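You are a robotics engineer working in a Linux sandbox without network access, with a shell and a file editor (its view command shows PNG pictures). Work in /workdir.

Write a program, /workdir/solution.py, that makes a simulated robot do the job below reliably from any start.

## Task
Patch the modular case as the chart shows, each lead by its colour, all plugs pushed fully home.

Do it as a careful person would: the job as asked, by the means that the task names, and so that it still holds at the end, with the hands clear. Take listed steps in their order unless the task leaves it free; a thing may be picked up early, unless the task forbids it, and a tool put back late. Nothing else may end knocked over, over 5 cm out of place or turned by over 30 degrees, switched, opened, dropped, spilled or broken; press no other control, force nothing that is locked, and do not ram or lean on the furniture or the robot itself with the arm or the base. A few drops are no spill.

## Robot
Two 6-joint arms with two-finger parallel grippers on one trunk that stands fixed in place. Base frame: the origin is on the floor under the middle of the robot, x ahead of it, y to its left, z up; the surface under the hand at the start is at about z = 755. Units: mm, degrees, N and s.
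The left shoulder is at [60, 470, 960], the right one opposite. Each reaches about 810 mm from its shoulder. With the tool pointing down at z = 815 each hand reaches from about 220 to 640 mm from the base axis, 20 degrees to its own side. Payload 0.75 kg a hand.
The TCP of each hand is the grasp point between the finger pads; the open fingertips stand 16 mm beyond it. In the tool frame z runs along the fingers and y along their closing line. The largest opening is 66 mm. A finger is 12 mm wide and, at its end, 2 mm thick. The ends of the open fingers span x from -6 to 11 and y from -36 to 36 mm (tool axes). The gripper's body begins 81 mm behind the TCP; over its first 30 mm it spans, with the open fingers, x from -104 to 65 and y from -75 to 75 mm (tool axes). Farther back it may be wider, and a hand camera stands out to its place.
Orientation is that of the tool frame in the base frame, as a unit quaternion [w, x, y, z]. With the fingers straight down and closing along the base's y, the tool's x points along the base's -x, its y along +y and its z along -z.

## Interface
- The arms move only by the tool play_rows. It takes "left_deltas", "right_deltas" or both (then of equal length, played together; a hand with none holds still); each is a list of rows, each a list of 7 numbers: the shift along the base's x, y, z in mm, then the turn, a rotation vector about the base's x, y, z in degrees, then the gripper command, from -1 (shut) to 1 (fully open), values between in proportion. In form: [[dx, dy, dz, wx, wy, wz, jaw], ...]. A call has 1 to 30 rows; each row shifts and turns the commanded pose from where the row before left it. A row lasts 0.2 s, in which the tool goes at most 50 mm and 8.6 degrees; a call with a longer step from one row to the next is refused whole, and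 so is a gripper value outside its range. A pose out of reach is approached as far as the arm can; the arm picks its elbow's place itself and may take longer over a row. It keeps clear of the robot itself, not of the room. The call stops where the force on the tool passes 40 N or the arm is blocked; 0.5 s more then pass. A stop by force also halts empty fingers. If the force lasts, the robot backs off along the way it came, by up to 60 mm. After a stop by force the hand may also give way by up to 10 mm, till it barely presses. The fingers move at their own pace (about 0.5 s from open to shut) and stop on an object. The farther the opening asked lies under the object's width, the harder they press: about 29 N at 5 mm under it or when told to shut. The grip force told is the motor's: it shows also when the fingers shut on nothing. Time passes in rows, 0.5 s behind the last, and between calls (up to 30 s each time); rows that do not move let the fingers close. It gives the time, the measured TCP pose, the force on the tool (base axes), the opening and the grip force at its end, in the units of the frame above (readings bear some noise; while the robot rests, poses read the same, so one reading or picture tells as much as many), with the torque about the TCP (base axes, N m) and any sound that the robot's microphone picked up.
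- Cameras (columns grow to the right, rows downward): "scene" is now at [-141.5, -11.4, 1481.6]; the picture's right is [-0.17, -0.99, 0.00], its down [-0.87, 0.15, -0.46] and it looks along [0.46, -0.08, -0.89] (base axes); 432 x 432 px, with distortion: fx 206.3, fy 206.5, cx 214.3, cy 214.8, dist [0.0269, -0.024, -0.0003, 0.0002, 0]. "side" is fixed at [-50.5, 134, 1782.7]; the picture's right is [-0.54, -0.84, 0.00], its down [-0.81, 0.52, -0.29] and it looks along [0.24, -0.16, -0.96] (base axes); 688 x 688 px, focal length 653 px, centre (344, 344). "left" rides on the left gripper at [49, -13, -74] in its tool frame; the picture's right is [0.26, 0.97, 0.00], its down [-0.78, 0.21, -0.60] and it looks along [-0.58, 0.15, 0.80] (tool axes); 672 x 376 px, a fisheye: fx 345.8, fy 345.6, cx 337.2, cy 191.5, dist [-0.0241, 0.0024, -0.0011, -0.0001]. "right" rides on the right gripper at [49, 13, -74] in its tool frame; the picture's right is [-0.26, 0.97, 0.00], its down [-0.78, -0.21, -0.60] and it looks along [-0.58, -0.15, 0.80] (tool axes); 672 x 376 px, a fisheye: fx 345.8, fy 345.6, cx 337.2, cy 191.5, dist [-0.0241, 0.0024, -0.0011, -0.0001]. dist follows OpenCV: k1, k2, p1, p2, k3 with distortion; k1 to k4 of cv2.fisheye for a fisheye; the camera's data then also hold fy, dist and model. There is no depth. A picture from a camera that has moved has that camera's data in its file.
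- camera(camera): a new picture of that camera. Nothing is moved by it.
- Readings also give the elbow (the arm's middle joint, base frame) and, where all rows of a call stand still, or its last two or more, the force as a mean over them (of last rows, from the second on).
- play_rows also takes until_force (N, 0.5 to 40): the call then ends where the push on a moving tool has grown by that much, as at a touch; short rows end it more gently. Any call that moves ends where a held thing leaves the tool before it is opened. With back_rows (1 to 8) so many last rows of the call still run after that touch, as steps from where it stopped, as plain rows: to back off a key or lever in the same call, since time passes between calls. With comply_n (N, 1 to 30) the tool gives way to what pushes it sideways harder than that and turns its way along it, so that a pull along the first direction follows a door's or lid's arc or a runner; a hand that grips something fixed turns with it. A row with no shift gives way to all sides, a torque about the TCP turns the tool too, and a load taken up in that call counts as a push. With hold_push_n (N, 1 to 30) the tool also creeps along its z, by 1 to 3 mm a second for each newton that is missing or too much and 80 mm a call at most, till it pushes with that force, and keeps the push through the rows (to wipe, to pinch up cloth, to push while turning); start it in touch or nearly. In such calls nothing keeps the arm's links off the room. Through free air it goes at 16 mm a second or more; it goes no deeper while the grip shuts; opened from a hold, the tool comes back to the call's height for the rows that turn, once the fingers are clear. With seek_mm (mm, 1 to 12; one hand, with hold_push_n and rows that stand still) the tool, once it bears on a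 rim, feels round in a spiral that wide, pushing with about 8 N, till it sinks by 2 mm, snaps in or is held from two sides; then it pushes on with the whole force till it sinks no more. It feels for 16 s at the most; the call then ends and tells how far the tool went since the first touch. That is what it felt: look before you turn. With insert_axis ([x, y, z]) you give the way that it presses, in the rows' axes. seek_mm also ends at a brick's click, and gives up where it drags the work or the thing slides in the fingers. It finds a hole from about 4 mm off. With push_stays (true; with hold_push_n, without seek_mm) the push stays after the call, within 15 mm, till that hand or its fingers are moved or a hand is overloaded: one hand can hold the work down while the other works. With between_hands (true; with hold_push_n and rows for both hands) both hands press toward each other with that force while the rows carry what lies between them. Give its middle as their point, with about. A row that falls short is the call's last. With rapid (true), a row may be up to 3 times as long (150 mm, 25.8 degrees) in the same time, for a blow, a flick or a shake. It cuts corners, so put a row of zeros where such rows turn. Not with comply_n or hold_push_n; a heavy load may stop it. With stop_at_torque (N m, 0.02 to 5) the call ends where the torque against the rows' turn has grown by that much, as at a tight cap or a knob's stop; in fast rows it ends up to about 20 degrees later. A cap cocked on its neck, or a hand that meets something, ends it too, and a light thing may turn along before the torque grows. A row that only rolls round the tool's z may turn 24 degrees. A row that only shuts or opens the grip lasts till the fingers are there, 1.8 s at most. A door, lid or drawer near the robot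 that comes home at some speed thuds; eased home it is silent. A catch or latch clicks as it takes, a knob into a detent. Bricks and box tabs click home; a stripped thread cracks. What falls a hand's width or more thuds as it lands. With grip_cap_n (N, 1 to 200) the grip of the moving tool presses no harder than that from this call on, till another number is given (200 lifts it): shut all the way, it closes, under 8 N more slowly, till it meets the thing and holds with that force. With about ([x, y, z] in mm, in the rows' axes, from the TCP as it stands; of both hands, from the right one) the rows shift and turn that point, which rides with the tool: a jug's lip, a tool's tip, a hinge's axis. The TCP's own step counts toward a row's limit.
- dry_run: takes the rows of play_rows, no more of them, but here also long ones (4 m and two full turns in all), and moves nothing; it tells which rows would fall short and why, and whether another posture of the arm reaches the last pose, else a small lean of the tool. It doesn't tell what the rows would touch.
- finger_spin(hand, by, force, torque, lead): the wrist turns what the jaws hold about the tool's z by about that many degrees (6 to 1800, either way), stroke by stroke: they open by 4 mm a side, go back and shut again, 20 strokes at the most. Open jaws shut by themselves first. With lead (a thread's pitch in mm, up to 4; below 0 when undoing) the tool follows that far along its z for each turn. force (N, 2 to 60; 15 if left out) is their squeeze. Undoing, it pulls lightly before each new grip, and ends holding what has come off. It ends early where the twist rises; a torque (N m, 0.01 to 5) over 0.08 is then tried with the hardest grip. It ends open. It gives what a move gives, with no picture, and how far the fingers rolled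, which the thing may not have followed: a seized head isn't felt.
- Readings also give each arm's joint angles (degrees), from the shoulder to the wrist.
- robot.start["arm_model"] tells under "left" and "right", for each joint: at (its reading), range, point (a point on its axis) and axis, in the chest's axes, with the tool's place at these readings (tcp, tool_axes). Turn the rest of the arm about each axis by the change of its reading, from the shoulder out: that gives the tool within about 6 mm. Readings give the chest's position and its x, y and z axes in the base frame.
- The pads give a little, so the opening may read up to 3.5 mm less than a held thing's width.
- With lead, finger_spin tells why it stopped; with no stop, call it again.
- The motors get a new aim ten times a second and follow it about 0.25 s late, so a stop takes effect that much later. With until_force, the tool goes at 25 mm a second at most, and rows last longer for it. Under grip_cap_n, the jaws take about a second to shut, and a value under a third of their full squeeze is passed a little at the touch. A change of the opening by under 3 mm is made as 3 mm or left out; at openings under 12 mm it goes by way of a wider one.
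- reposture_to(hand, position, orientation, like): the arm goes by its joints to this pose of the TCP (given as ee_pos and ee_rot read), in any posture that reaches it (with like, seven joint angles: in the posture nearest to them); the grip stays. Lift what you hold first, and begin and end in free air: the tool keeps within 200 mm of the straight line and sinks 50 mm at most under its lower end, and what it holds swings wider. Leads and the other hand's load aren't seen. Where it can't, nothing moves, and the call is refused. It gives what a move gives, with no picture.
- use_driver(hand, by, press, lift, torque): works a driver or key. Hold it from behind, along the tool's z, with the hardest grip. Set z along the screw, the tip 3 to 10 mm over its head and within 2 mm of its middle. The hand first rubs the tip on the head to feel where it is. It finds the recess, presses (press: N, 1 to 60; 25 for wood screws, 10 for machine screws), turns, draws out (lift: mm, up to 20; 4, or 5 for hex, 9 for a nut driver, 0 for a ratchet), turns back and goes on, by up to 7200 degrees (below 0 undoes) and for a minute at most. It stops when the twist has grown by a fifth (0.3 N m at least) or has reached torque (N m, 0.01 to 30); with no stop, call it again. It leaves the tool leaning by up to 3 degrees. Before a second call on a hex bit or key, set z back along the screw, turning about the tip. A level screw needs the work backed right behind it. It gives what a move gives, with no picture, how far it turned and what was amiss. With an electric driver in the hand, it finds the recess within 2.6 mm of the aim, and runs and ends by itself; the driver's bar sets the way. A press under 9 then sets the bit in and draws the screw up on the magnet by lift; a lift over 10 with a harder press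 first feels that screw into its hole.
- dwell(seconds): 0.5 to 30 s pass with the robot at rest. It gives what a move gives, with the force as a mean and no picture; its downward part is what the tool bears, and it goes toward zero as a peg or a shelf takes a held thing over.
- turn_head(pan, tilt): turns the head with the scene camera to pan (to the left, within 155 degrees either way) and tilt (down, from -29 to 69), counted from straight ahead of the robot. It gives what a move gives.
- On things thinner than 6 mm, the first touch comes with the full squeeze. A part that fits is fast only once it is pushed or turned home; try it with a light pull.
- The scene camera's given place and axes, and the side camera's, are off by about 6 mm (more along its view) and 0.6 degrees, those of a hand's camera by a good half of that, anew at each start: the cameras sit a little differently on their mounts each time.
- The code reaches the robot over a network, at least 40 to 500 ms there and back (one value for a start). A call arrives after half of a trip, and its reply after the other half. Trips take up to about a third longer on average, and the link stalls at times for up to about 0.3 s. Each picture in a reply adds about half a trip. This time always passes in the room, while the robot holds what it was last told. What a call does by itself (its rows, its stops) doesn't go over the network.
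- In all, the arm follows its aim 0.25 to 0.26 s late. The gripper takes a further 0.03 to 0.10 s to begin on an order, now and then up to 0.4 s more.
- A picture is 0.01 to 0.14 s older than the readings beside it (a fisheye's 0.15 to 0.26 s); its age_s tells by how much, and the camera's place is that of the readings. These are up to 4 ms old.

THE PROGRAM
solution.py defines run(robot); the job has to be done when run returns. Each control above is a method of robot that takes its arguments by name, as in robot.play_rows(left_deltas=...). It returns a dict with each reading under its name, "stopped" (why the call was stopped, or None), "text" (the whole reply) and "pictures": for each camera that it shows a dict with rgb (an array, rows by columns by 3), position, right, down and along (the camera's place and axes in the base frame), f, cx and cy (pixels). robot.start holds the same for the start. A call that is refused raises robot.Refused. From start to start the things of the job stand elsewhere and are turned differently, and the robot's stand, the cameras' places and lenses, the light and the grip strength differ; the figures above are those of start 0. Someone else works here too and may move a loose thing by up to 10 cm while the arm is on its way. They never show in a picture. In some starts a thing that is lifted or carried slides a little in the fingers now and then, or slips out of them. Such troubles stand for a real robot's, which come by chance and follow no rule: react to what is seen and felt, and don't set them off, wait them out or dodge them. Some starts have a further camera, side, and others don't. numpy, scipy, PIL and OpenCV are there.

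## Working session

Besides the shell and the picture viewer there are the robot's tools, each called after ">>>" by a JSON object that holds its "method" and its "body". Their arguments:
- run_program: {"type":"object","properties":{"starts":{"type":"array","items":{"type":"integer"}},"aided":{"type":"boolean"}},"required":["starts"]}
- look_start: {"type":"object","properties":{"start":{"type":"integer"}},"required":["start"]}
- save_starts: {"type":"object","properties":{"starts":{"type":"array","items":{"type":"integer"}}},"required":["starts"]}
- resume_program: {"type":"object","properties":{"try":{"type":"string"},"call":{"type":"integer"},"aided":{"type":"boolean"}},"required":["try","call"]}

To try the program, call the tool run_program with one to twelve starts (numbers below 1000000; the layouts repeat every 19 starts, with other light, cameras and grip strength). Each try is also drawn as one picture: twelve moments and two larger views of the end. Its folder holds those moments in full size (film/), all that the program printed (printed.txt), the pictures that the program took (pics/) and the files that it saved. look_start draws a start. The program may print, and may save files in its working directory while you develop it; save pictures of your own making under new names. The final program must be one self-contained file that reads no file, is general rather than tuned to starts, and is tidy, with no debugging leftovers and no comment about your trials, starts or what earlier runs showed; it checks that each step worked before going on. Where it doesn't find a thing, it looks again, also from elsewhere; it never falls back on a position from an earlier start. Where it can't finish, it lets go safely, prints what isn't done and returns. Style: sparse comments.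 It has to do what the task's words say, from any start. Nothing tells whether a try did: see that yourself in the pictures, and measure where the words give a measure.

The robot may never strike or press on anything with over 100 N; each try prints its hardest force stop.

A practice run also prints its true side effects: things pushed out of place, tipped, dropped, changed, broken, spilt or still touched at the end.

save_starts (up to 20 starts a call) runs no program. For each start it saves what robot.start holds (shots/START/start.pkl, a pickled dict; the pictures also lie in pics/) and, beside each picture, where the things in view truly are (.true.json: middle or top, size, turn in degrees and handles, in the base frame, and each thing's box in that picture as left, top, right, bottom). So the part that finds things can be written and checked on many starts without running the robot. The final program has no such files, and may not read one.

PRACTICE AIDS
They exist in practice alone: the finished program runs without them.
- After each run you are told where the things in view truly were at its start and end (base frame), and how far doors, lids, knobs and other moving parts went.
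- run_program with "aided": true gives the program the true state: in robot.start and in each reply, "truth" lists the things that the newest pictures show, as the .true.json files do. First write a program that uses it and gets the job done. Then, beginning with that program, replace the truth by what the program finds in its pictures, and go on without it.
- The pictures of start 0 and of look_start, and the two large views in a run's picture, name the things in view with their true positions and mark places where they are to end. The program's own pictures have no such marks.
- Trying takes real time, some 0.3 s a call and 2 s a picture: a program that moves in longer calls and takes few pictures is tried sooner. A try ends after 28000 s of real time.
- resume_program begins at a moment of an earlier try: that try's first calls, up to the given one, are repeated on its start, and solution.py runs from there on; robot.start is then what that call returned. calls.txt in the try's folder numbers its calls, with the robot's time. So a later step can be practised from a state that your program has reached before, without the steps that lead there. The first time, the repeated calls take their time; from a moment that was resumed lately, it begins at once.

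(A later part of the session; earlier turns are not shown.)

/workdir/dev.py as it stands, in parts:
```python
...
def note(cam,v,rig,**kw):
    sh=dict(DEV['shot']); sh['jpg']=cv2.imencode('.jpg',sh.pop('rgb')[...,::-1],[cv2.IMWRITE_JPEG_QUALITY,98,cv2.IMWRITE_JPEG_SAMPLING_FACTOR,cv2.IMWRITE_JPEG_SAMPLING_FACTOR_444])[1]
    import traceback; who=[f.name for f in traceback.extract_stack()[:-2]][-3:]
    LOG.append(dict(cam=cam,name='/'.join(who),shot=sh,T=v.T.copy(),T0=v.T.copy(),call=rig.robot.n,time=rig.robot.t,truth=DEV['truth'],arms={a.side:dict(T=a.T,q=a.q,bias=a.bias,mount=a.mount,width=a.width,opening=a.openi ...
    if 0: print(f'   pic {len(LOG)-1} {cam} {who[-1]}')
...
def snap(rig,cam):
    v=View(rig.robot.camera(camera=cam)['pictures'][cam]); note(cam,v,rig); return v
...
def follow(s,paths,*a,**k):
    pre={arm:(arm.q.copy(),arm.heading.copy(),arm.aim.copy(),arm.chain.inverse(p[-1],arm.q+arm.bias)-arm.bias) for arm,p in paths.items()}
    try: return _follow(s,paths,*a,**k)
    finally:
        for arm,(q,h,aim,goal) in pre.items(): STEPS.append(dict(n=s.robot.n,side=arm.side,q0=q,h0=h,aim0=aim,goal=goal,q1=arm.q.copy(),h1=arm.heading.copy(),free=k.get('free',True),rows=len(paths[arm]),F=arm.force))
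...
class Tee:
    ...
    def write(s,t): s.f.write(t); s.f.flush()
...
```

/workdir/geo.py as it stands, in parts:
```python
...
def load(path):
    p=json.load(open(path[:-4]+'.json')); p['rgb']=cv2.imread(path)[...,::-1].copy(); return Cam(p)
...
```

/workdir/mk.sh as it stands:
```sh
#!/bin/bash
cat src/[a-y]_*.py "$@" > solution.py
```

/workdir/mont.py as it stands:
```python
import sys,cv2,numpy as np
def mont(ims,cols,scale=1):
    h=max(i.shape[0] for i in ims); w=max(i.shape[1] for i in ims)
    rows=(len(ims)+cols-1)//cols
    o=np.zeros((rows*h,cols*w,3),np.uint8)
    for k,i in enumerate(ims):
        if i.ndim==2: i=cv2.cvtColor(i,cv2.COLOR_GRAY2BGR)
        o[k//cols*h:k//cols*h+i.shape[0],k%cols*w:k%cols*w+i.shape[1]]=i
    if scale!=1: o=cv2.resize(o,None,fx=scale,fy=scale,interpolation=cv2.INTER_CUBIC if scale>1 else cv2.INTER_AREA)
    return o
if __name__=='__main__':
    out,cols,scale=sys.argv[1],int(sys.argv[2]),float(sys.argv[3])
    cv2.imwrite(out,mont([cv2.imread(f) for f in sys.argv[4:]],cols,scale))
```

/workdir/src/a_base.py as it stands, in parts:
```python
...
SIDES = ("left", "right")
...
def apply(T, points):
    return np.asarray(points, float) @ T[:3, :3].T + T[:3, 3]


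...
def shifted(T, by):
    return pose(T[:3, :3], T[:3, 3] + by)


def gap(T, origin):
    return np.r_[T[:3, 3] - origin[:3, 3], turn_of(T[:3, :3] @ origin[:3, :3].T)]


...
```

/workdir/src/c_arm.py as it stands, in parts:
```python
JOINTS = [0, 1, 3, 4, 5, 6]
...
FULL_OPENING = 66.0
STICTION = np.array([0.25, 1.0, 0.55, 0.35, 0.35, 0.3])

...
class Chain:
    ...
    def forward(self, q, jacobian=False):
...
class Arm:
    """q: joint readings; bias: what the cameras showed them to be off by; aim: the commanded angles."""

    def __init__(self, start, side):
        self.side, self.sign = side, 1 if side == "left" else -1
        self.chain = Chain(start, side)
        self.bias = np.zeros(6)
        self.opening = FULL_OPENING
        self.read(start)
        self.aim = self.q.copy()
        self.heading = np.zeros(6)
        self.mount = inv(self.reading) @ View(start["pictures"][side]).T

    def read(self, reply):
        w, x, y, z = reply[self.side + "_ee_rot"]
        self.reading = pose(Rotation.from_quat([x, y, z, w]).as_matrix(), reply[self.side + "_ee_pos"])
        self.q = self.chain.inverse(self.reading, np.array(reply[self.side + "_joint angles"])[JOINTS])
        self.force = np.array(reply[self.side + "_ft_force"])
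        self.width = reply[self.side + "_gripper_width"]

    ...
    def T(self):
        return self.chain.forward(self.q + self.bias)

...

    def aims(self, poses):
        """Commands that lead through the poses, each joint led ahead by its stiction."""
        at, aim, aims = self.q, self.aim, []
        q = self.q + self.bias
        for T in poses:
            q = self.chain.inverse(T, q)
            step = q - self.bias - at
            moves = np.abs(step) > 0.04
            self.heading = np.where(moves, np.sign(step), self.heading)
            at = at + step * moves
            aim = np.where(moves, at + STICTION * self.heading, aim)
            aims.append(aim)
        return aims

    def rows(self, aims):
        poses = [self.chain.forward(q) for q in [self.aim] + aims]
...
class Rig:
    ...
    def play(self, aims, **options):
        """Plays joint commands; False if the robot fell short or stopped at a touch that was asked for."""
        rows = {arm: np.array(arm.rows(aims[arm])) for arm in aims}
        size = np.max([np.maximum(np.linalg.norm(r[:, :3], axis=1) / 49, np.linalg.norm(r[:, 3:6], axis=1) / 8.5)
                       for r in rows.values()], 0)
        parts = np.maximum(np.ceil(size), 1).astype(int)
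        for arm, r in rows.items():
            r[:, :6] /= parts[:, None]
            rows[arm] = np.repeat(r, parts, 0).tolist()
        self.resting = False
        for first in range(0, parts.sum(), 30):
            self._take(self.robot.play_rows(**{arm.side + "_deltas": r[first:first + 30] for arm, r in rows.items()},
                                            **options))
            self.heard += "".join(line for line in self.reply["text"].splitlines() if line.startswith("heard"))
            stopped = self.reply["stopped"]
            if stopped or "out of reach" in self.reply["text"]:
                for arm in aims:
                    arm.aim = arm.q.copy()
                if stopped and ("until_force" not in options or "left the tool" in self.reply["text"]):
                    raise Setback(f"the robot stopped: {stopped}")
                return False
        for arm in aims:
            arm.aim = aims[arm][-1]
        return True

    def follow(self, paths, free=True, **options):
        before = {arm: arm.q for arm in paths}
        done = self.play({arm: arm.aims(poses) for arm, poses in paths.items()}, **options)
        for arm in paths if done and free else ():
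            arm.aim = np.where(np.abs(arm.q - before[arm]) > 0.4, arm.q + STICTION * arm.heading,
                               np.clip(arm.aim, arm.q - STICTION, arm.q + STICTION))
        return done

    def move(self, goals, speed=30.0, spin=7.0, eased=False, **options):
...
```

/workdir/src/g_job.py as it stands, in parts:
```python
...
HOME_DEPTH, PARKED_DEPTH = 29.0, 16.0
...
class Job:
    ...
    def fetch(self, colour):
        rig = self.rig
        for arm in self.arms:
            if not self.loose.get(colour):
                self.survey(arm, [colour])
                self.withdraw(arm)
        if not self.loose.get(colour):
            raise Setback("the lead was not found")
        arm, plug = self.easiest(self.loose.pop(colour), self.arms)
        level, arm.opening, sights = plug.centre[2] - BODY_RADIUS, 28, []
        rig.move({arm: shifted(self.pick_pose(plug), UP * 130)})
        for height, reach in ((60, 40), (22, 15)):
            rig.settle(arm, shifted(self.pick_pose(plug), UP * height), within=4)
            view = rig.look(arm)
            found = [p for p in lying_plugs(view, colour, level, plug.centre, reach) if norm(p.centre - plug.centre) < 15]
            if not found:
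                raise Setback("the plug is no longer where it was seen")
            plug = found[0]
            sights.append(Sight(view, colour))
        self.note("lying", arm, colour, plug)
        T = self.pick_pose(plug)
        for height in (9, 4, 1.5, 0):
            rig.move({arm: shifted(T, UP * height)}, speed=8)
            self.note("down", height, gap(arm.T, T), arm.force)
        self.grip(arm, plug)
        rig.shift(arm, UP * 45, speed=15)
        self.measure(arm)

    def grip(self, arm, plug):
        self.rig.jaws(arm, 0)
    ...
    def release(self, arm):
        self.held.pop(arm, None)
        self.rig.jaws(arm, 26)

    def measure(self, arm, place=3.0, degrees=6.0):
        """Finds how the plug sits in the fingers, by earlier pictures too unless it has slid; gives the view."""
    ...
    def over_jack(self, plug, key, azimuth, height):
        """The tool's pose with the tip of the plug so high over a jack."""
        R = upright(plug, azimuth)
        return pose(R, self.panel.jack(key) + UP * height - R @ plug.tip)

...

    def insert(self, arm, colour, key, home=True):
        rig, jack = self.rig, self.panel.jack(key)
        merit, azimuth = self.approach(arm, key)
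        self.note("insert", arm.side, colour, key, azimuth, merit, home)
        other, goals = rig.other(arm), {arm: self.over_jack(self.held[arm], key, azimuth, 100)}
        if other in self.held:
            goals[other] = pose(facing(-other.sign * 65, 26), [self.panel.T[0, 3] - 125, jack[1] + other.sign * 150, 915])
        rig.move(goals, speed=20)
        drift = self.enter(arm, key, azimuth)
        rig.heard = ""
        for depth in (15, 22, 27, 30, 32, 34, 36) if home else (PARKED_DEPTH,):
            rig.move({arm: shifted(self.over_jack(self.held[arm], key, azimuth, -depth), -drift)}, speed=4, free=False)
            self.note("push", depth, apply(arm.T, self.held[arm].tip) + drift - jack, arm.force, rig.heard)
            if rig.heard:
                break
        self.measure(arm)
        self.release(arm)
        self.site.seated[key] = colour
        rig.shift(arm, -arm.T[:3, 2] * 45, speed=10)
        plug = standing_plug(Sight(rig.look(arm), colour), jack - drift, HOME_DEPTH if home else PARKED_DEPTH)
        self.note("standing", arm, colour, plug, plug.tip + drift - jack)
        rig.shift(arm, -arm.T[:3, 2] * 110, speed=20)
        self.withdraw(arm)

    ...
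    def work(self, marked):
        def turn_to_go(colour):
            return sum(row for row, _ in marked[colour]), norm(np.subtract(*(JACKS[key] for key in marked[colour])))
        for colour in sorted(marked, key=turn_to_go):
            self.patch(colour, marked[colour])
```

```bash
cd /workdir && cat > t20.py <<'E'
from tl import *
st=pickle.load(open('shots/0/start.pkl','rb'))
R=pickle.load(open('runs/014_start0/stair.pkl','rb'))
for side in SIDES[:1]:
    ch=Chain(st,side)
    for k in range(6):
        rows=[r[1][side] for r in R if r[0]==k]; a0,q0=rows[0][0],rows[0][1]; out=[]
        for aim,q,F,M,ja in rows:
            _,J=ch.forward(q,True); Jm=np.vstack([J[:3]/1000/np.radians(1),J[3:]])
            tau=-Jm.T@np.r_[F,M]
            out.append((aim[k]-a0[k],q[k]-q0[k],aim[k]-q[k],tau[k],np.abs(np.delete(q-q0,k)).max()))
        print(side,k); print(np.array(out).T.round(2))
E
python3 t20.py | sed 's/  */ /g'
```

```text
left 0
[[ 0. 0.12 0.24 0.36 0.24 0.12 0. -0.12 -0.24 -0.36 -0.48 -0.6 -0.72 -0.84 -0.96 -1.08 -0.96 -0.84 -0.72 -0.6 -0.48 -0.36 -0.24 -0.12 0. 0.12 0. -0.12]
 [ 0. 0.01 -0.06 0.08 0.1 0.09 -0.03 -0.18 -0.22 -0.37 -0.51 -0.54 -0.53 -0.82 -0.88 -1.01 -1.01 -1.01 -1.03 -0.98 -0.87 -0.65 -0.62 -0.43 -0.22 -0.01 0.01 -0.09]
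 [-0.07 0.04 0.22 0.21 0.07 -0.04 -0.04 -0.01 -0.09 -0.06 -0.04 -0.13 -0.26 -0.09 -0.15 -0.15 -0.03 0.1 0.24 0.31 0.32 0.22 0.31 0.24 0.15 0.05 -0.08 -0.1 ]
 [-0.51 -0. 0.16 0.02 0.05 -0.8 -0.1 -0.68 -0.41 -0.43 -0.41 0.33 -0.44 0.08 -0.75 -0.49 0.15 -0.23 0.18 -0.02 0.13 0.09 -0.18 0.46 0.32 0.56 -0.03 -0.53]
 [ 0. 0.11 0.17 0.32 0.33 0.33 0.49 0.69 0.34 0.34 0.4 0.21 0.41 0.26 0.33 0.27 0.27 0.23 0.24 0.24 0.62 0.54 0.6 0.42 0.29 0.39 0.26 0.37]]
left 1
[[ 0. 0.25 0.5 0.75 0.5 0.25 0. -0.25 -0.5 -0.75 -1. -1.25 -1.5 -1.75 -2. -2.25 -2. -1.75 -1.5 -1.25 -1. -0.75 -0.5 -0.25 0. 0.25 0. -0.25]
 [ 0. 0.14 0.42 0.64 0.63 0.59 0.63 0.63 0.63 0.68 0.65 0.67 0.66 0.52 0.16 0.07 -0.02 -0.01 0.03 -0.01 -0.01 0.02 -0. 0.01 0.07 0.19 0.23 0.23]
 [ 0.81 0.92 0.89 0.92 0.68 0.47 0.18 -0.07 -0.32 -0.62 -0.84 -1.11 -1.35 -1.46 -1.35 -1.51 -1.17 -0.93 -0.71 -0.43 -0.18 0.04 0.31 0.55 0.74 0.87 0.58 0.34]
 [ 1.96 1.22 1.69 1.63 1.36 -0.71 -0.49 -0.11 -1.12 0.05 -1.95 -1.89 -2.6 -2.25 -0.56 -2.27 -2.03 -0.82 -0.07 -1.69 -0.14 -0.19 -0.83 0.35 0.23 1.28 -0.04 -0.68]
 [ 0. 0.42 0.59 0.6 0.61 0.36 0.47 0.47 0.47 0.36 0.38 0.3 0.41 0.51 0.42 0.34 0.29 0.42 0.41 0.4 0.5 0.42 0.71 0.52 0.59 0.41 0.54 0.43]]
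left 2
[[ 0. 0.15 0.3 0.45 0.3 0.15 0. -0.15 -0.3 -0.45 -0.6 -0.75 -0.9 -1.05 -1.2 -1.35 -1.2 -1.05 -0.9 -0.75 -0.6 -0.45 -0.3 -0.15 0. 0.15 0. -0.15]
 [ 0. -0.03 -0.03 -0.03 -0.03 -0.03 -0.01 -0.06 -0.07 0. 0.11 -0.2 -0.57 -0.59 -0.76 -1.16 -1.16 -1.2 -1.02 -1.05 -0.75 -0.55 -0.57 -0.1 -0.07 -0.05 -0.05 -0.14]
 [ 0.47 0.65 0.8 0.95 0.8 0.65 0.48 0.39 0.24 0.02 -0.23 -0.08 0.15 0.01 0.03 0.28 0.43 0.63 0.59 0.77 0.63 0.57 0.74 0.42 0.54 0.67 0.52 0.46]
 [ 0.26 -0.39 0.79 2.8 0.58 -1.81 -2.47 -0.78 -3.5 -1.56 -2.8 -4.35 -4.37 -3.4 -4.46 -4.77 -1.34 0.83 3.21 1. 2.9 3.17 1.98 2.92 3.29 1.64 1.08 2.16]
 [ 0. 0.09 0.28 0.28 0.28 0.28 0.25 0.23 0.39 0.23 0.38 0.16 0.32 0.32 0.41 0.23 0.23 0.24 0.37 0.23 0.2 0.2 0.37 0.31 0.34 0.51 0.51 0.68]]
left 3
[[ 0. 0.15 0.3 0.45 0.3 0.15 0. -0.15 -0.3 -0.45 -0.6 -0.75 -0.9 -1.05 -1.2 -1.35 -1.2 -1.05 -0.9 -0.75 -0.6 -0.45 -0.3 -0.15 0. 0.15 0. -0.15]
 [ 0. 0. 0.07 -0.01 -0.01 -0.02 -0.02 -0.63 -0.63 -0.71 -0.72 -0.72 -1.38 -1.38 -1.42 -1.42 -1.42 -1.42 -1.3 -1.3 -1.28 -1.28 -0.54 -0.54 -0.56 -0.3 -0.31 -0.25]
 [-0.26 -0.11 -0.03 0.2 0.05 -0.09 -0.24 0.22 0.07 -0. -0.14 -0.29 0.22 0.07 -0.04 -0.19 -0.04 0.11 0.14 0.29 0.41 0.56 -0.02 0.13 0.3 0.19 0.05 -0.16]
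 [ 0.03 0.1 -0.04 0.02 -0.06 0.08 -0.1 0.17 0.06 -0.05 0.1 0.04 0.01 0.04 0.2 -0.02 -0.04 -0.07 0.14 0.08 0.21 0.08 0.06 0.06 0.05 0.22 -0.02 -0.12]
 [ 0. 0.02 0.27 0.59 0.59 0.6 0.6 0.7 0.7 0.59 0.43 0.43 0.69 0.69 0.23 0.22 0.22 0.22 0.53 0.53 0.6 0.6 0.17 0.17 0.21 0.49 0.51 0.48]]
left 4
[[ 0. 0.15 0.3 0.45 0.3 0.15 0. -0.15 -0.3 -0.45 -0.6 -0.75 -0.9 -1.05 -1.2 -1.35 -1.2 -1.05 -0.9 -0.75 -0.6 -0.45 -0.3 -0.15 0. 0.15 0. -0.15]
 [ 0. 0.15 0.15 0.15 0.15 0.15 0.15 -0.01 -0.01 -0.01 -0.76 -0.89 -0.9 -0.89 -1.02 -1.06 -1.06 -1. -1. -1.14 -0.45 -0.45 -0.45 -0.3 -0.18 -0.18 -0.18 -0.18]
 [-0.38 -0.38 -0.23 -0.08 -0.23 -0.38 -0.53 -0.52 -0.67 -0.82 -0.22 -0.24 -0.38 -0.54 -0.56 -0.67 -0.52 -0.42 -0.27 0.01 -0.53 -0.38 -0.23 -0.22 -0.19 -0.04 -0.19 -0.34]
 [ 0.5 -0.63 -0.4 0.03 -0.59 -0.52 -0.48 0.16 -0.59 -0.54 0.78 0.82 -0.55 -0.64 -0.82 -0.89 -1.02 0.28 0.33 1.12 -0.77 -0.77 -0.51 -0.69 -0.23 0.2 0.31 0.18]
 [ 0. 0.07 0.07 0.07 0.07 0.07 0.07 0.3 0.3 0.3 0.14 0.21 0.21 0.21 0.71 0.54 0.54 0.57 0.57 0.65 0.27 0.27 0.27 0.51 0.42 0.42 0.42 0.42]]
left 5
[[ 0. 0.15 0.3 0.45 0.3 0.15 0. -0.15 -0.3 -0.45 -0.6 -0.75 -0.9 -1.05 -1.2 -1.35 -1.2 -1.05 -0.9 -0.75 -0.6 -0.45 -0.3 -0.15 0. 0.15 0. -0.15]
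 [ 0. 0. 0.81 0.64 0.64 0.47 0.24 -0.15 -0.04 -0.16 -0.16 -0.54 -0.69 -0.69 -1.32 -1.32 -1.32 -1.32 -0.99 -0.94 -0.94 -0.94 -0.49 -0.5 -0.07 0.31 0.31 0.31]
 [-0.1 0.05 -0.61 -0.29 -0.44 -0.41 -0.34 -0.09 -0.36 -0.38 -0.53 -0.3 -0.31 -0.46 0.02 -0.13 0.02 0.17 -0.01 0.09 0.24 0.39 0.1 0.26 -0.03 -0.26 -0.41 -0.56]
 [-0.03 0.02 0.02 0. 0.07 0.01 0.03 0.02 -0.03 -0. -0. -0.04 0.07 0.01 0.01 0.07 0.02 -0.01 -0.01 0.02 -0.01 -0.01 -0. -0.01 -0.02 -0.04 0.02 0.01]
 [ 0. 0. 0.27 0.1 0.1 0.08 0.26 0.32 0.1 0.11 0.11 0.06 0.17 0.17 0.23 0.23 0.23 0.23 0.21 0.28 0.28 0.28 0.35 0.36 0.27 0.2 0.2 0.2 ]]
```

```bash
cd /workdir && cat > t21.py <<'E'
from tl import *
st=pickle.load(open('shots/0/start.pkl','rb'))
R=pickle.load(open('runs/014_start0/stair.pkl','rb'))
side='left'; ch=Chain(st,side)
for r in R[28:56]+R[140:160]:
    aim,q,F,M,ja=r[1][side]
    T,J=ch.forward(q,True); Jm=np.vstack([J[:3]/1000/np.radians(1),J[3:]])
    tau=-Jm.T@np.r_[F,M]
    print(r[0],(aim-R[28][1][side][0]).round(2)[r[0]],'q',(q-R[28][1][side][1]).round(2),'raw',(np.array(ja)-R[28][1][side][4])[JOINTS].round(1),'tau',tau.round(1))
C=pickle.load(open('runs/014_start0/calls.pkl','rb'))
print(C[40][2]); print(C[40][3]['text'])
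E
python3 t21.py | sed 's/\[ */[/g; s/  */ /g'
```

```text
1 0.0 q [0. 0. 0. 0. 0. 0.] raw [0. 0. 0. 0. 0. 0.] tau [-0.6 2. 2. -0.2 0.5 0. ]
1 0.25 q [0.02 0.14 0.03 0.42 -0.02 -0.16] raw [0. 0.2 0. 0.4 -0.1 -0.2] tau [-0.4 1.2 0.3 -0.1 -0.1 0. ]
1 0.5 q [-0.03 0.42 -0.12 -0.37 0.15 0.59] raw [-0.1 0.4 0. -0.3 -0.1 0.5] tau [0. 1.7 0.8 -0.1 0.1 -0. ]
1 0.75 q [-0.02 0.64 -0.02 -0.12 -0. 0.6 ] raw [-0.1 0.6 0. 0. -0.1 0.4] tau [-0.5 1.6 0.8 -0.1 -0. 0.1]
1 0.5 q [-0.01 0.63 -0.01 -0.12 -0.01 0.61] raw [-0.1 0.6 0. 0. -0.1 0.4] tau [-0. 1.4 0.9 0. 0.2 0. ]
1 0.25 q [-0.04 0.59 0.06 0.11 0.3 0.36] raw [-0.1 0.6 0. 0. 0.3 0.4] tau [-0.1 -0.7 -2.7 0. -1.3 -0. ]
1 0.0 q [-0.07 0.63 -0.07 -0.15 0.47 0.33] raw [-0.1 0.6 0. -0.3 0.3 0.5] tau [0.3 -0.5 -2.1 0.1 -1.1 0. ]
1 -0.25 q [-0.07 0.63 -0.07 -0.15 0.47 0.33] raw [-0.1 0.6 0. -0.3 0.3 0.5] tau [0.5 -0.1 -0.1 0.2 -0.2 0.1]
1 -0.5 q [-0.07 0.63 -0.07 -0.15 0.47 0.33] raw [-0.1 0.6 0. -0.3 0.3 0.5] tau [0.2 -1.1 -1.3 0.1 -0.4 0. ]
1 -0.75 q [-0.06 0.68 -0.08 -0.18 0.08 0.36] raw [-0.1 0.6 0. -0.3 0. 0.5] tau [0.1 0. 2.8 -0.1 1.5 -0. ]
1 -1.0 q [-0.04 0.65 -0.03 -0.19 0.06 0.38] raw [-0.1 0.6 0. -0.3 0. 0.5] tau [0.3 -1.9 -1.5 -0. -0.2 -0.1]
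1 -1.25 q [-0.07 0.67 -0.07 -0.11 0.19 0.3 ] raw [-0.1 0.6 0. -0.3 0.1 0.5] tau [-0.2 -1.9 0.2 -0.1 0.6 0. ]
1 -1.5 q [-0.04 0.66 -0.07 -0.23 0.35 0.41] raw [-0.1 0.6 0. -0.3 0.2 0.5] tau [0.3 -2.6 -1.2 0.1 0.2 -0. ]
1 -1.75 q [0.01 0.52 -0.04 -0.46 0.4 0.51] raw [0. 0.5 0. -0.5 0.3 0.5] tau [0.8 -2.3 -0.1 0.2 0.4 -0. ]
1 -2.0 q [0.01 0.16 -0.08 -0.27 0.22 0.42] raw [0. 0.1 0. -0.3 0.1 0.5] tau [-0.2 -0.6 2.3 -0. 1.4 0. ]
1 -2.25 q [-0. 0.07 0. -0.17 0.09 0.34] raw [0. 0.1 0. -0.3 0. 0.5] tau [0.2 -2.3 -0.4 0.2 0.5 0.1]
1 -2.0 q [-0.04 -0.02 0.04 -0.15 0.14 0.29] raw [0. 0.1 0. -0.3 0. 0.5] tau [0.2 -2. 0.3 0.1 0.6 -0. ]
1 -1.75 q [-0.03 -0.01 0.03 -0.18 0.12 0.42] raw [0. 0.1 0. -0.3 0. 0.5] tau [-0.2 -0.8 1.9 -0.1 1.3 0. ]
1 -1.5 q [-0.04 0.03 -0.05 -0.18 0.16 0.41] raw [0. 0.1 0. -0.3 -0.1 0.5] tau [-0.1 -0.1 2.9 -0.1 1.6 -0. ]
1 -1.25 q [-0.04 -0.01 0.01 -0.18 0.14 0.4 ] raw [0. 0.1 0. -0.3 0. 0.5] tau [-0.5 -1.7 -1.1 -0.1 -0. 0. ]
1 -1.0 q [-0.03 -0.01 -0. -0.21 0.17 0.5 ] raw [0. 0.1 0. -0.2 0. 0.5] tau [0.1 -0.1 0.8 0.1 0.4 0.1]
1 -0.75 q [-0.05 0.02 -0.02 -0.37 0.09 0.42] raw [0. 0.1 0. -0.5 0. 0.5] tau [0.1 -0.2 -1. 0. -0.4 0. ]
1 -0.5 q [0.02 -0. 0.04 -0.58 0.09 0.71] raw [0. 0.1 0. -0.5 0.1 0.6] tau [-0.2 -0.8 -1.7 0.1 -0.7 0. ]
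1 -0.25 q [-0.03 0.01 0.01 -0.34 0.17 0.52] raw [0. 0. 0. -0.4 0.1 0.5] tau [-0.2 0.4 -0.7 -0. -0.8 0. ]
1 0.0 q [0.01 0.07 -0.01 -0.55 0.07 0.59] raw [0. 0.1 0. -0.4 0. 0.5] tau [-0.3 0.2 -1.2 -0. -0.7 0. ]
1 0.25 q [-0.05 0.19 0.06 -0.11 0.02 0.41] raw [-0.1 0.2 0. -0.2 0.1 0.4] tau [0.3 1.3 0.2 0.1 -0.3 0. ]
1 0.0 q [-0.01 0.23 -0.03 -0.23 0.21 0.54] raw [0. 0.2 0. -0.2 0.1 0.4] tau [-0.5 -0. -1.9 -0. -1. 0. ]
1 -0.25 q [0. 0.23 -0.07 -0.03 0.32 0.43] raw [0. 0.2 0. 0. 0.2 0.4] tau [-0.6 -0.7 -2.1 0. -1. 0.1]
5 0.15 q [-0.03 0.24 -0.18 -0.25 0.25 0.36] raw [0. 0.2 -0.1 -0.3 0.1 0.5] tau [0.3 -0.5 -1.7 0.1 -0.8 -0. ]
5 0.3 q [-0.03 0.24 -0.18 -0.25 0.25 0.36] raw [0. 0.2 -0.1 -0.3 0.1 0.5] tau [0.2 0.3 -1.4 0.1 -0.8 0. ]
5 0.45 q [0.03 0.19 -0.08 -0.52 0.07 1.17] raw [0. 0.2 -0.1 -0.4 0.1 1. ] tau [-0.1 0.8 -0.1 0. -0.3 0. ]
5 0.6 q [0. 0.21 -0.12 -0.28 0.15 1. ] raw [0. 0.2 -0.1 -0.3 0.1 1. ] tau [0.2 0.1 -0.7 0.1 -0.4 0. ]
5 0.45 q [0. 0.21 -0.12 -0.28 0.15 1. ] raw [0. 0.2 -0.1 -0.3 0.1 1. ] tau [0.3 0.3 -0.6 0.2 -0.4 0.1]
5 0.3 q [0.02 0.2 -0.13 -0.24 0.17 0.83] raw [0. 0.2 -0.1 -0.2 0.1 0.8] tau [-0.4 0.4 -0.1 -0. -0.2 0. ]
5 0.15 q [-0.05 0.23 -0.18 0.02 0.26 0.61] raw [0. 0.2 -0.1 -0.1 0.1 0.8] tau [-0.4 0.1 -0.3 -0. -0.2 0. ]
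5 0.0 q [0.01 0.22 -0.16 -0.06 0.57 0.21] raw [0. 0.2 -0.1 -0.1 0.5 0.2] tau [-0.9 -0.7 -3.2 -0.1 -1.6 0. ]
5 -0.15 q [0.04 0.19 -0.08 -0.33 0.34 0.32] raw [0. 0.2 -0.1 -0.3 0.3 0.2] tau [0.4 0.6 -0.4 0. -0.6 -0. ]
5 -0.3 q [0.03 0.18 -0.07 -0.3 0.36 0.2 ] raw [0. 0.2 -0.1 -0.3 0.3 0.2] tau [-0.4 0.7 -0. -0.1 -0.5 -0. ]
5 -0.45 q [0.03 0.18 -0.07 -0.3 0.36 0.2 ] raw [0. 0.2 -0.1 -0.3 0.3 0.2] tau [-0.1 0.2 -0.7 -0.1 -0.7 -0. ]
5 -0.6 q [0.01 0.2 -0.12 -0.25 0.29 -0.18] raw [0. 0.2 -0.1 -0.3 0.2 -0.2] tau [0.5 1.1 0.9 0.1 0.1 -0. ]
5 -0.75 q [-0.02 0.19 -0.09 -0.07 0.23 -0.32] raw [0. 0.2 -0.1 -0.1 0.2 -0.3] tau [-0.4 0.4 -0.1 -0. -0.2 0.1]
5 -0.9 q [-0.02 0.19 -0.09 -0.07 0.23 -0.32] raw [0. 0.2 -0.1 -0.1 0.2 -0.3] tau [-0.4 -0. -0.4 -0.1 -0.3 0. ]
5 -1.05 q [-0.03 0.19 -0.13 -0.02 0.08 -0.95] raw [0. 0.2 -0.1 -0.1 -0.1 -0.8] tau [-0.5 1.6 2.4 -0.1 0.8 0. ]
5 -1.2 q [-0.03 0.19 -0.13 -0.02 0.08 -0.95] raw [0. 0.2 -0.1 -0.1 -0.1 -0.8] tau [-0.5 1.5 2.2 -0.1 0.7 0.1]
5 -1.05 q [-0.03 0.19 -0.13 -0.02 0.08 -0.95] raw [0. 0.2 -0.1 -0.1 -0.1 -0.8] tau [-0.5 1.7 2.6 -0.1 0.9 0. ]
5 -0.9 q [-0.03 0.19 -0.13 -0.02 0.08 -0.95] raw [0. 0.2 -0.1 -0.1 -0.1 -0.8] tau [-0.4 0.9 1.9 -0.1 0.7 -0. ]
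5 -0.75 q [-0.01 0.19 -0.1 -0.1 0.04 -0.63] raw [0. 0.2 -0.1 -0.1 -0.1 -0.7] tau [-0.2 1.3 1.9 -0.1 0.6 -0. ]
5 -0.6 q [-0.04 0.17 -0.06 0.02 -0.03 -0.57] raw [0. 0.2 -0.1 -0.1 -0.1 -0.4] tau [-0. 1.3 1.8 -0.1 0.6 0. ]
{'left_deltas': [[0.09211719160254006, -0.17668114146525227, 2.224576348032656, -0.22167927451297617, -0.11557810887619786, -5.845869900753714e-16, -1.0]], 'right_deltas': [[0.0863873617188915, 0.07841544511632037, 1.5538388453142034, 0.1680291019686292, -0.18511137429022956, 1.3338901184858725e-16, -1.0]]}
time: 193.8
left_ee_pos: [287.8, 13.6, 907.1]
left_ee_rot: [0.174, 0.606, 0.769, -0.105]
left_ft_force: [2.0, -4.9, -4.2]
left_moment: [0.01, 0.04, -0.03]
left_gripper_width: 12.7
left_grasp_force: 28.8
left_joint angles: [62.4, 20.4, 0.0, 95.2, 4.0, 41.2, -16.5]
left_elbow: [134.1, 328.0, 1220.0]
right_ee_pos: [285.9, -192.1, 926.7]
right_ee_rot: [0.167, -0.639, 0.737, 0.146]
right_ft_force: [4.8, 4.9, -2.9]
right_moment: [-0.17, 0.18, 0.13]
right_gripper_width: 12.7
right_grasp_force: 28.6
right_joint angles: [42.0, -5.2, 0.0, 126.8, 25.0, 41.0, -56.3]
right_elbow: [84.3, -448.0, 1264.1]
left joints allow a turn about the tool's z of: [160.0, -190.0]
right joints allow a turn about the tool's z of: [230.0, -120.0]
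chest position: [0.1, -0.1, 959.9]
chest axes: [[1.0, 0.0, 0.0], [0.0, 1.0, 0.0], [0.0, 0.0, 1.0]]
head pan, tilt: [-9.8, 62.4]
```

```bash
cd /workdir && cat > t22.py <<'E'
from tl import *
st=pickle.load(open('shots/0/start.pkl','rb'))
A=[];b=[]
for run in ('013_start0','013_start18'):
    S=pickle.load(open(f'runs/{run}/steps.pkl','rb'))
    for side in SIDES:
        ch=Chain(st,side); T=[s for s in S if s['side']==side]
        for p,s in zip(T,T[1:]):
            if p['free'] or p['rows']>6 or p['F'][2]<12: continue
            e=s['aim0']-p['q1']
            _,J=ch.forward(p['q1'],True); Jm=np.vstack([J[:3]/1000/np.radians(1),J[3:]])
            if run=='013_start0': print(side,p['n'],'e',e,'F',p['F'],'Jz',Jm[2])
            A.append((e,Jm,p['F']))
for i in range(6):
    x=np.array([a[0][i] for a in A]); y=np.array([-(a[1][:3].T@a[2])[i] for a in A])
    k=np.polyfit(np.radians(x),y,1); print(i,k,np.corrcoef(x,y)[0,1], (np.radians(x)@y)/(np.radians(x)@np.radians(x)))
R=pickle.load(open('runs/014_start0/stair.pkl','rb'))
for side in SIDES:
    for k in range(6):
        rows=[r[1][side] for r in R if r[0]==k]; e=np.array([a[k]-q[k] for a,q,*_ in rows])
        print(side,k,'down',e[11:16].mean().round(2),'up',e[22:26].mean().round(2),'half',((e[22:26].mean()-e[11:16].mean())/2).round(2))
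E
python3 t22.py | sed 's/\[ */[/g; s/  */ /g'
```

```text
left 133 e [0.22 2.39 0.13 0.6 0.13 -0.4 ] F [-0.1 1.5 16.4] Jz [-0. -0.55 -0.34 0. -0.09 -0. ]
left 134 e [0.25 2.58 -0.82 0.46 0.4 -0.13] F [-4.1 12.5 13. ] Jz [-0. -0.55 -0.34 0. -0.09 -0. ]
left 135 e [0.24 2.79 -0.81 0.61 -0.37 -0.15] F [-7.9 20.4 18.3] Jz [-0. -0.55 -0.34 0. -0.09 -0. ]
left 136 e [0.22 2.86 -0.79 0.53 -0.09 -0.31] F [-6.4 15.7 17.6] Jz [-0. -0.55 -0.34 0. -0.09 -0. ]
left 295 e [-0.14 2.25 -0.52 0.15 -0.72 0.24] F [-10.7 19. 15.2] Jz [-0. -0.5 -0.32 0.03 -0.06 -0. ]
left 296 e [0.34 2.83 0.36 0.02 -0.52 0.34] F [-0.2 6.6 20.8] Jz [-0. -0.5 -0.32 0.03 -0.06 -0. ]
left 297 e [0.25 2.86 -0.34 -0.38 -0.96 0.1 ] F [-9.8 20.1 19.3] Jz [-0. -0.51 -0.32 0.03 -0.06 -0. ]
left 298 e [0.22 3.22 0.11 -0.28 -0.17 0.31] F [-0.6 6.4 23. ] Jz [-0. -0.51 -0.32 0.03 -0.06 -0. ]
left 299 e [0.07 3.14 -0.57 -0.33 -0.47 -0.15] F [-12.2 23.7 21.8] Jz [-0. -0.51 -0.32 0.03 -0.06 0. ]
left 300 e [-0.22 3.36 0.4 -0.41 -0.53 0.27] F [-6. 10. 25.4] Jz [-0. -0.51 -0.32 0.03 -0.06 -0. ]
right 163 e [0.25 1.9 0.58 -0.28 -0.59 -0.15] F [0.5 -2.8 18.3] Jz [0. -0.35 -0.26 0.05 -0.01 -0. ]
right 164 e [0.33 2.36 0.49 -0.49 -0.78 0.26] F [-3.2 -6.7 21. ] Jz [0. -0.35 -0.26 0.05 -0.01 -0. ]
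right 165 e [0.14 2.19 0.3 -0.8 -0.56 0.03] F [-4.7 -3.2 14.7] Jz [0. -0.35 -0.25 0.04 -0.01 -0. ]
right 166 e [-0.08 2.15 -0.37 -0.16 -1.14 0.01] F [-17.2 -14.2 22.7] Jz [0. -0.35 -0.25 0.05 -0. -0. ]
right 167 e [0.37 2.42 0.36 -0.71 -0.79 0.33] F [-2.2 -6.6 23. ] Jz [0. -0.35 -0.25 0.05 -0. -0. ]
right 265 e [-0.15 1.95 -0.64 -0.25 -0.61 -0.34] F [-12. -14.2 14.1] Jz [0. -0.51 -0.33 0.04 -0.05 -0. ]
right 266 e [0.35 2.17 -0.47 0.19 -1.06 -0.71] F [-12. -20.3 18.1] Jz [0. -0.51 -0.33 0.04 -0.05 -0. ]
right 267 e [0.29 2.52 0.4 0. -0.63 -0.88] F [-2.9 -9.1 21.5] Jz [0. -0.51 -0.33 0.04 -0.05 -0. ]
right 268 e [0.41 2.72 -0.7 -0.49 -0.92 -0.11] F [-14.2 -21.9 21.9] Jz [0. -0.51 -0.33 0.04 -0.05 -0. ]
right 269 e [0.31 2.96 -0.59 -0.1 -1.13 -0.9 ] F [-13.1 -22.8 23.6] Jz [0. -0.51 -0.33 0.04 -0.05 -0. ]
0 [97.53 -0.09] 0.562321683194602 90.8242693198667
1 [60.73 4.64] 0.3564752485864743 158.53583389577696
2 [272.86 1.54] 0.8217368150499968 212.1184331609025
3 [6.74 -0.07] 0.19926887100723994 8.118628073239437
4 [104.23 -0.43] 0.4608591730952492 137.24737831331595
5 [0. 0.] 0.034624216130702726 -0.007247216307324977
left 0 down -0.16 up 0.19 half 0.17
left 1 down -1.35 up 0.62 half 0.99
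left 2 down 0.08 up 0.59 half 0.26
left 3 down -0.05 up 0.15 half 0.1
left 4 down -0.48 up -0.17 half 0.15
left 5 down -0.24 up 0.02 half 0.13
right 0 down -0.0 up 0.15 half 0.08
right 1 down -1.22 up 0.61 half 0.92
right 2 down -0.04 up 0.54 half 0.29
right 3 down -0.15 up 0.24 half 0.2
right 4 down -0.88 up -0.48 half 0.2
right 5 down 0.01 up 0.57 half 0.28
```

```bash
cd /workdir && cat > t23.py <<'E'
from tl import *
S=[]
for run in sys.argv[1:]: S+=pickle.load(open(f'runs/{run}/steps.pkl','rb'))
S=[s for s in S if s['free']]
for k in range(6):
    out=[]
    for lo,hi in ((0,0.04),(0.04,0.2),(0.2,0.5),(0.5,1.5),(1.5,5),(5,200)):
        for rev in (0,1):
            e=np.array([(s['q1'][k]-s['goal'][k])*s['h1'][k] for s in S if lo<=abs(s['goal'][k]-s['q0'][k])<hi and (s['h0'][k]!=s['h1'][k])==rev])
            if len(e)>2: out.append(f'{lo}{"R" if rev else "s"}:{np.median(e):+.2f}±{e.std():.2f}({len(e)})')
    print(k,' '.join(out))
E
python3 t23.py 013_start0 013_start18 013_start12 013_start7
```

```text
0 0s:+0.06±0.09(32) 0.04s:+0.04±0.13(17) 0.04R:+0.12±0.14(48) 0.2s:+0.17±0.24(9) 0.2R:+0.12±0.20(41) 0.5s:+0.01±0.15(20) 0.5R:+0.11±0.30(11) 1.5s:+0.13±0.27(17) 1.5R:+0.32±0.35(21) 5s:-0.09±0.73(41) 5R:+0.01±0.78(99)
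1 0s:+0.00±0.07(15) 0.04s:+0.00±0.12(28) 0.04R:-0.09±0.17(9) 0.2s:+0.00±0.14(23) 0.2R:-0.18±0.21(11) 0.5s:+0.01±0.28(20) 0.5R:-0.54±0.19(4) 1.5s:+0.01±0.41(54) 1.5R:-0.07±0.88(11) 5s:-0.04±0.61(90) 5R:+0.30±0.79(91)
2 0s:+0.10±0.19(15) 0.04s:+0.06±0.61(21) 0.04R:+0.16±0.26(24) 0.2s:+0.27±0.33(12) 0.2R:+0.18±0.19(26) 0.5s:+0.16±0.31(24) 0.5R:+0.37±0.39(12) 1.5s:+0.03±0.86(33) 1.5R:+0.07±0.96(15) 5s:-0.29±0.98(64) 5R:-0.06±1.11(110)
3 0s:+0.24±0.36(16) 0.04s:+0.25±0.21(8) 0.04R:+0.24±0.57(18) 0.2s:+0.12±0.41(19) 0.2R:+0.33±0.38(30) 0.5s:+0.01±0.41(22) 0.5R:+0.43±0.59(33) 1.5s:+0.08±0.40(38) 1.5R:+0.51±1.26(18) 5s:-0.05±1.12(71) 5R:+0.02±1.06(81)
4 0s:+0.00±0.13(9) 0.04s:+0.11±0.22(22) 0.04R:+0.41±0.29(12) 0.2s:+0.03±0.17(14) 0.2R:+0.15±0.28(18) 0.5s:+0.09±0.23(26) 0.5R:+0.10±0.30(21) 1.5s:+0.23±0.90(21) 1.5R:-0.00±1.11(20) 5s:+0.10±1.33(97) 5R:+0.02±0.80(96)
5 0s:+0.07±0.13(11) 0.04s:+0.12±0.44(8) 0.04R:+0.05±0.29(19) 0.2s:+0.07±0.29(19) 0.2R:+0.27±0.35(17) 0.5s:+0.07±0.51(17) 0.5R:+0.36±0.64(23) 1.5s:+0.06±0.36(35) 1.5R:+0.02±0.52(13) 5s:+0.42±1.09(83) 5R:+0.34±1.02(111)
```

```bash
cd /workdir && python3 - <<'E'
s=open('src/c_arm.py').read()
s=s.replace("STICTION = np.array([0.25, 1.0, 0.55, 0.35, 0.35, 0.3])","""STICTION = np.array([0.15, 1.05, 0.32, 0.12, 0.18, 0.15])  # degrees
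STIFFNESS = np.array([27.0, 46.0, 69.0, 12.0, 33.0, 6.0])  # N mm / square degree""")
s=s.replace('''    """q: joint readings; bias: what the cameras showed them to be off by; aim: the commanded angles."""
''','''    """q: joint readings; bias: what the cameras showed them to be off by; aim: the commanded angles."""

    load = np.zeros(6)
''')
s=s.replace('''    def aims(self, poses):
        """Commands that lead through the poses, each joint led ahead by its stiction."""
        at, aim, aims = self.q, self.aim, []
''','''    def aims(self, poses, push=0.0):
        """Commands that lead through the poses, with each joint led ahead by its stiction and its share of a push down."""
        at, aim, aims = self.q, self.aim - self.load, []
''')
s=s.replace('''            aims.append(aim)
        return aims
''','''            aims.append(aim)
        before, self.load = self.load, -push * self.chain.forward(q, True)[1][2] / STIFFNESS
        return list(aims + np.linspace(before, self.load, len(aims) + 1)[1:])
''')
s=s.replace('''                    arm.aim = arm.q.copy()
                if stopped and''','''                    arm.aim, arm.load = arm.q.copy(), np.zeros(6)
                if stopped and''')
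s=s.replace('''    def follow(self, paths, free=True, **options):
        before = {arm: arm.q for arm in paths}
        done = self.play({arm: arm.aims(poses) for arm, poses in paths.items()}, **options)
        for arm in paths if done and free else ():
            arm.aim = np.where(np.abs(arm.q - before[arm]) > 0.4, arm.q + STICTION * arm.heading,
                               np.clip(arm.aim, arm.q - STICTION, arm.q + STICTION))
        return done
''','''    def follow(self, paths, free=True, push=0.0, **options):
        """Leads hands through poses; in free air, what they then miss by is taken as the offset of the commands."""
        before = {arm: arm.q for arm in paths}
        done = self.play({arm: arm.aims(poses, push) for arm, poses in paths.items()}, **options)
        for arm in paths if done and free else ():
            way = np.abs(arm.q - before[arm])
            due = np.where(way > 0.4, arm.q + STICTION * arm.heading, np.clip(arm.aim, arm.q - STICTION, arm.q + STICTION))
            arm.aim = arm.aim + (due - arm.aim) * np.interp(way.max(), [1, 4], [0.6, 1])
        return done
''')
open('src/c_arm.py','w').write(s)
s=open('src/g_job.py').read()
a=s.index("        rig.heard = \"\"\n        for depth in (15, 22"); b=s.index("        self.measure(arm)\n        self.release(arm)\n        self.site.seated")
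s=s[:a]+"        self.press(arm, key, azimuth, drift, HOME_DEPTH + 1 if home else PARKED_DEPTH)\n"+s[b:]
s=s.replace('''    def insert(self, arm, colour, key, home=True):''','''    def press(self, arm, key, azimuth, drift, goal):
        """Pushes the held plug down its jack, harder and harder where it sticks, until it snaps home."""
        rig, jack, force = self.rig, self.panel.jack(key), 2.0
        rig.heard = ""

        def depth():
            return jack[2] - drift[2] - apply(arm.T, self.held[arm].tip)[2]

        def aim_at(deep, push):
            T = shifted(self.over_jack(self.held[arm], key, azimuth, -deep), -drift)
            rig.follow({arm: [T] * 2}, free=False, push=push)
            self.note("push", round(deep), push, apply(arm.T, self.held[arm].tip) + drift - jack, gap(arm.T, T)[3:], arm.force, rig.heard)

        while force < 32 and not rig.heard and depth() < goal + 4:
            before = depth()
            aim_at(before + 3, force)
            force += 3 * (depth() - before < 2)
        aim_at(depth() + 1, force)
        aim_at(depth(), 0)

    def insert(self, arm, colour, key, home=True):''')
open('src/g_job.py','w').write(s)
E
cat > e14.py <<'E'
RESUME='/workdir/runs/013_start0/ck_113.pkl'
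def main(j):
    j.work({c:j.marked[c] for c in ('orange','white')})
    snap(j.rig,'scene')
E
./mk.sh dev.py e14.py
cat > o.sh <<'E'
#!/bin/bash
# o.sh RUN [grep pattern]
sed 's/\[ */[/g; s/  */ /g' runs/$1/out.txt | grep -E "${2:-.}" | cut -c1-${3:-200}
E
chmod +x o.sh
```

```text
(no output)
```

>>> {"method": "resume_program", "body": {"try": "013_start0", "call": 113, "aided": true}}

```text
start 0: the program ran to its end; ended at 366 s after 179 calls; force stops 0; side effects: none; picture: runs/015_start0/film.png
truly, at the start (base frame, mm): red modular lead middle [273.0, 301.0, 758.0]; red modular plug middle [271.0, 194.0, 762.0], turned 57.0 degrees; red modular plug middle [307.0, 199.0, 762.0], turned -180.0 degrees; white modular lead middle [267.0, -413.0, 758.0]; white modular plug middle [254.0, -306.0, 762.0], turned 143.0 degrees; white modular plug middle [290.0, -308.0, 762.0], turned 36.0 degrees; green modular lead middle [360.0, 297.0, 758.0]; green modular plug middle [342.0, 190.0, 762.0], turned 11.0 degrees; green modular plug middle [378.0, 190.0, 762.0], turned 167.0 degrees; blue modular lead middle [336.0, -408.0, 758.0]; blue modular plug middle [328.0, -301.0, 762.0], turned 159.0 degrees; blue modular plug middle [364.0, -304.0, 762.0], turned 50.0 degrees; orange modular lead middle [434.0, 315.0, 758.0]; orange modular plug middle [416.0, 209.0, 762.0], turned 12.0 degrees; orange modular plug middle [452.0, 208.0, 762.0], turned 173.0 degrees; purple modular lead middle [434.0, -417.0, 758.0]
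truly, at the end (base frame, mm): red modular lead middle [273.0, 301.0, 758.0]; red modular plug middle [271.0, 194.0, 762.0], turned 57.0 degrees; red modular plug middle [307.0, 199.0, 762.0], turned -180.0 degrees; white modular lead middle [304.0, -12.0, 912.0]; white modular plug middle [287.0, 10.0, 812.0], turned -131.0 degrees; white modular plug middle [329.0, -30.0, 812.0], turned 76.0 degrees; green modular lead middle [360.0, 297.0, 758.0]; green modular plug middle [342.0, 190.0, 762.0], turned 11.0 degrees; green modular plug middle [378.0, 190.0, 762.0], turned 146.0 degrees; blue modular lead middle [336.0, -408.0, 758.0]; blue modular plug middle [328.0, -301.0, 762.0], turned 124.0 degrees; blue modular plug middle [364.0, -304.0, 762.0], turned 55.0 degrees; orange modular lead middle [282.0, -115.0, 904.0]; orange modular plug middle [287.0, -190.0, 812.0], turned -7.0 degrees; orange modular plug middle [287.0, -30.0, 813.0], turned 103.0 degrees; purple modular lead middle [434.0, -417.0, 758.0]
ok sim 366.3 wall 394
```

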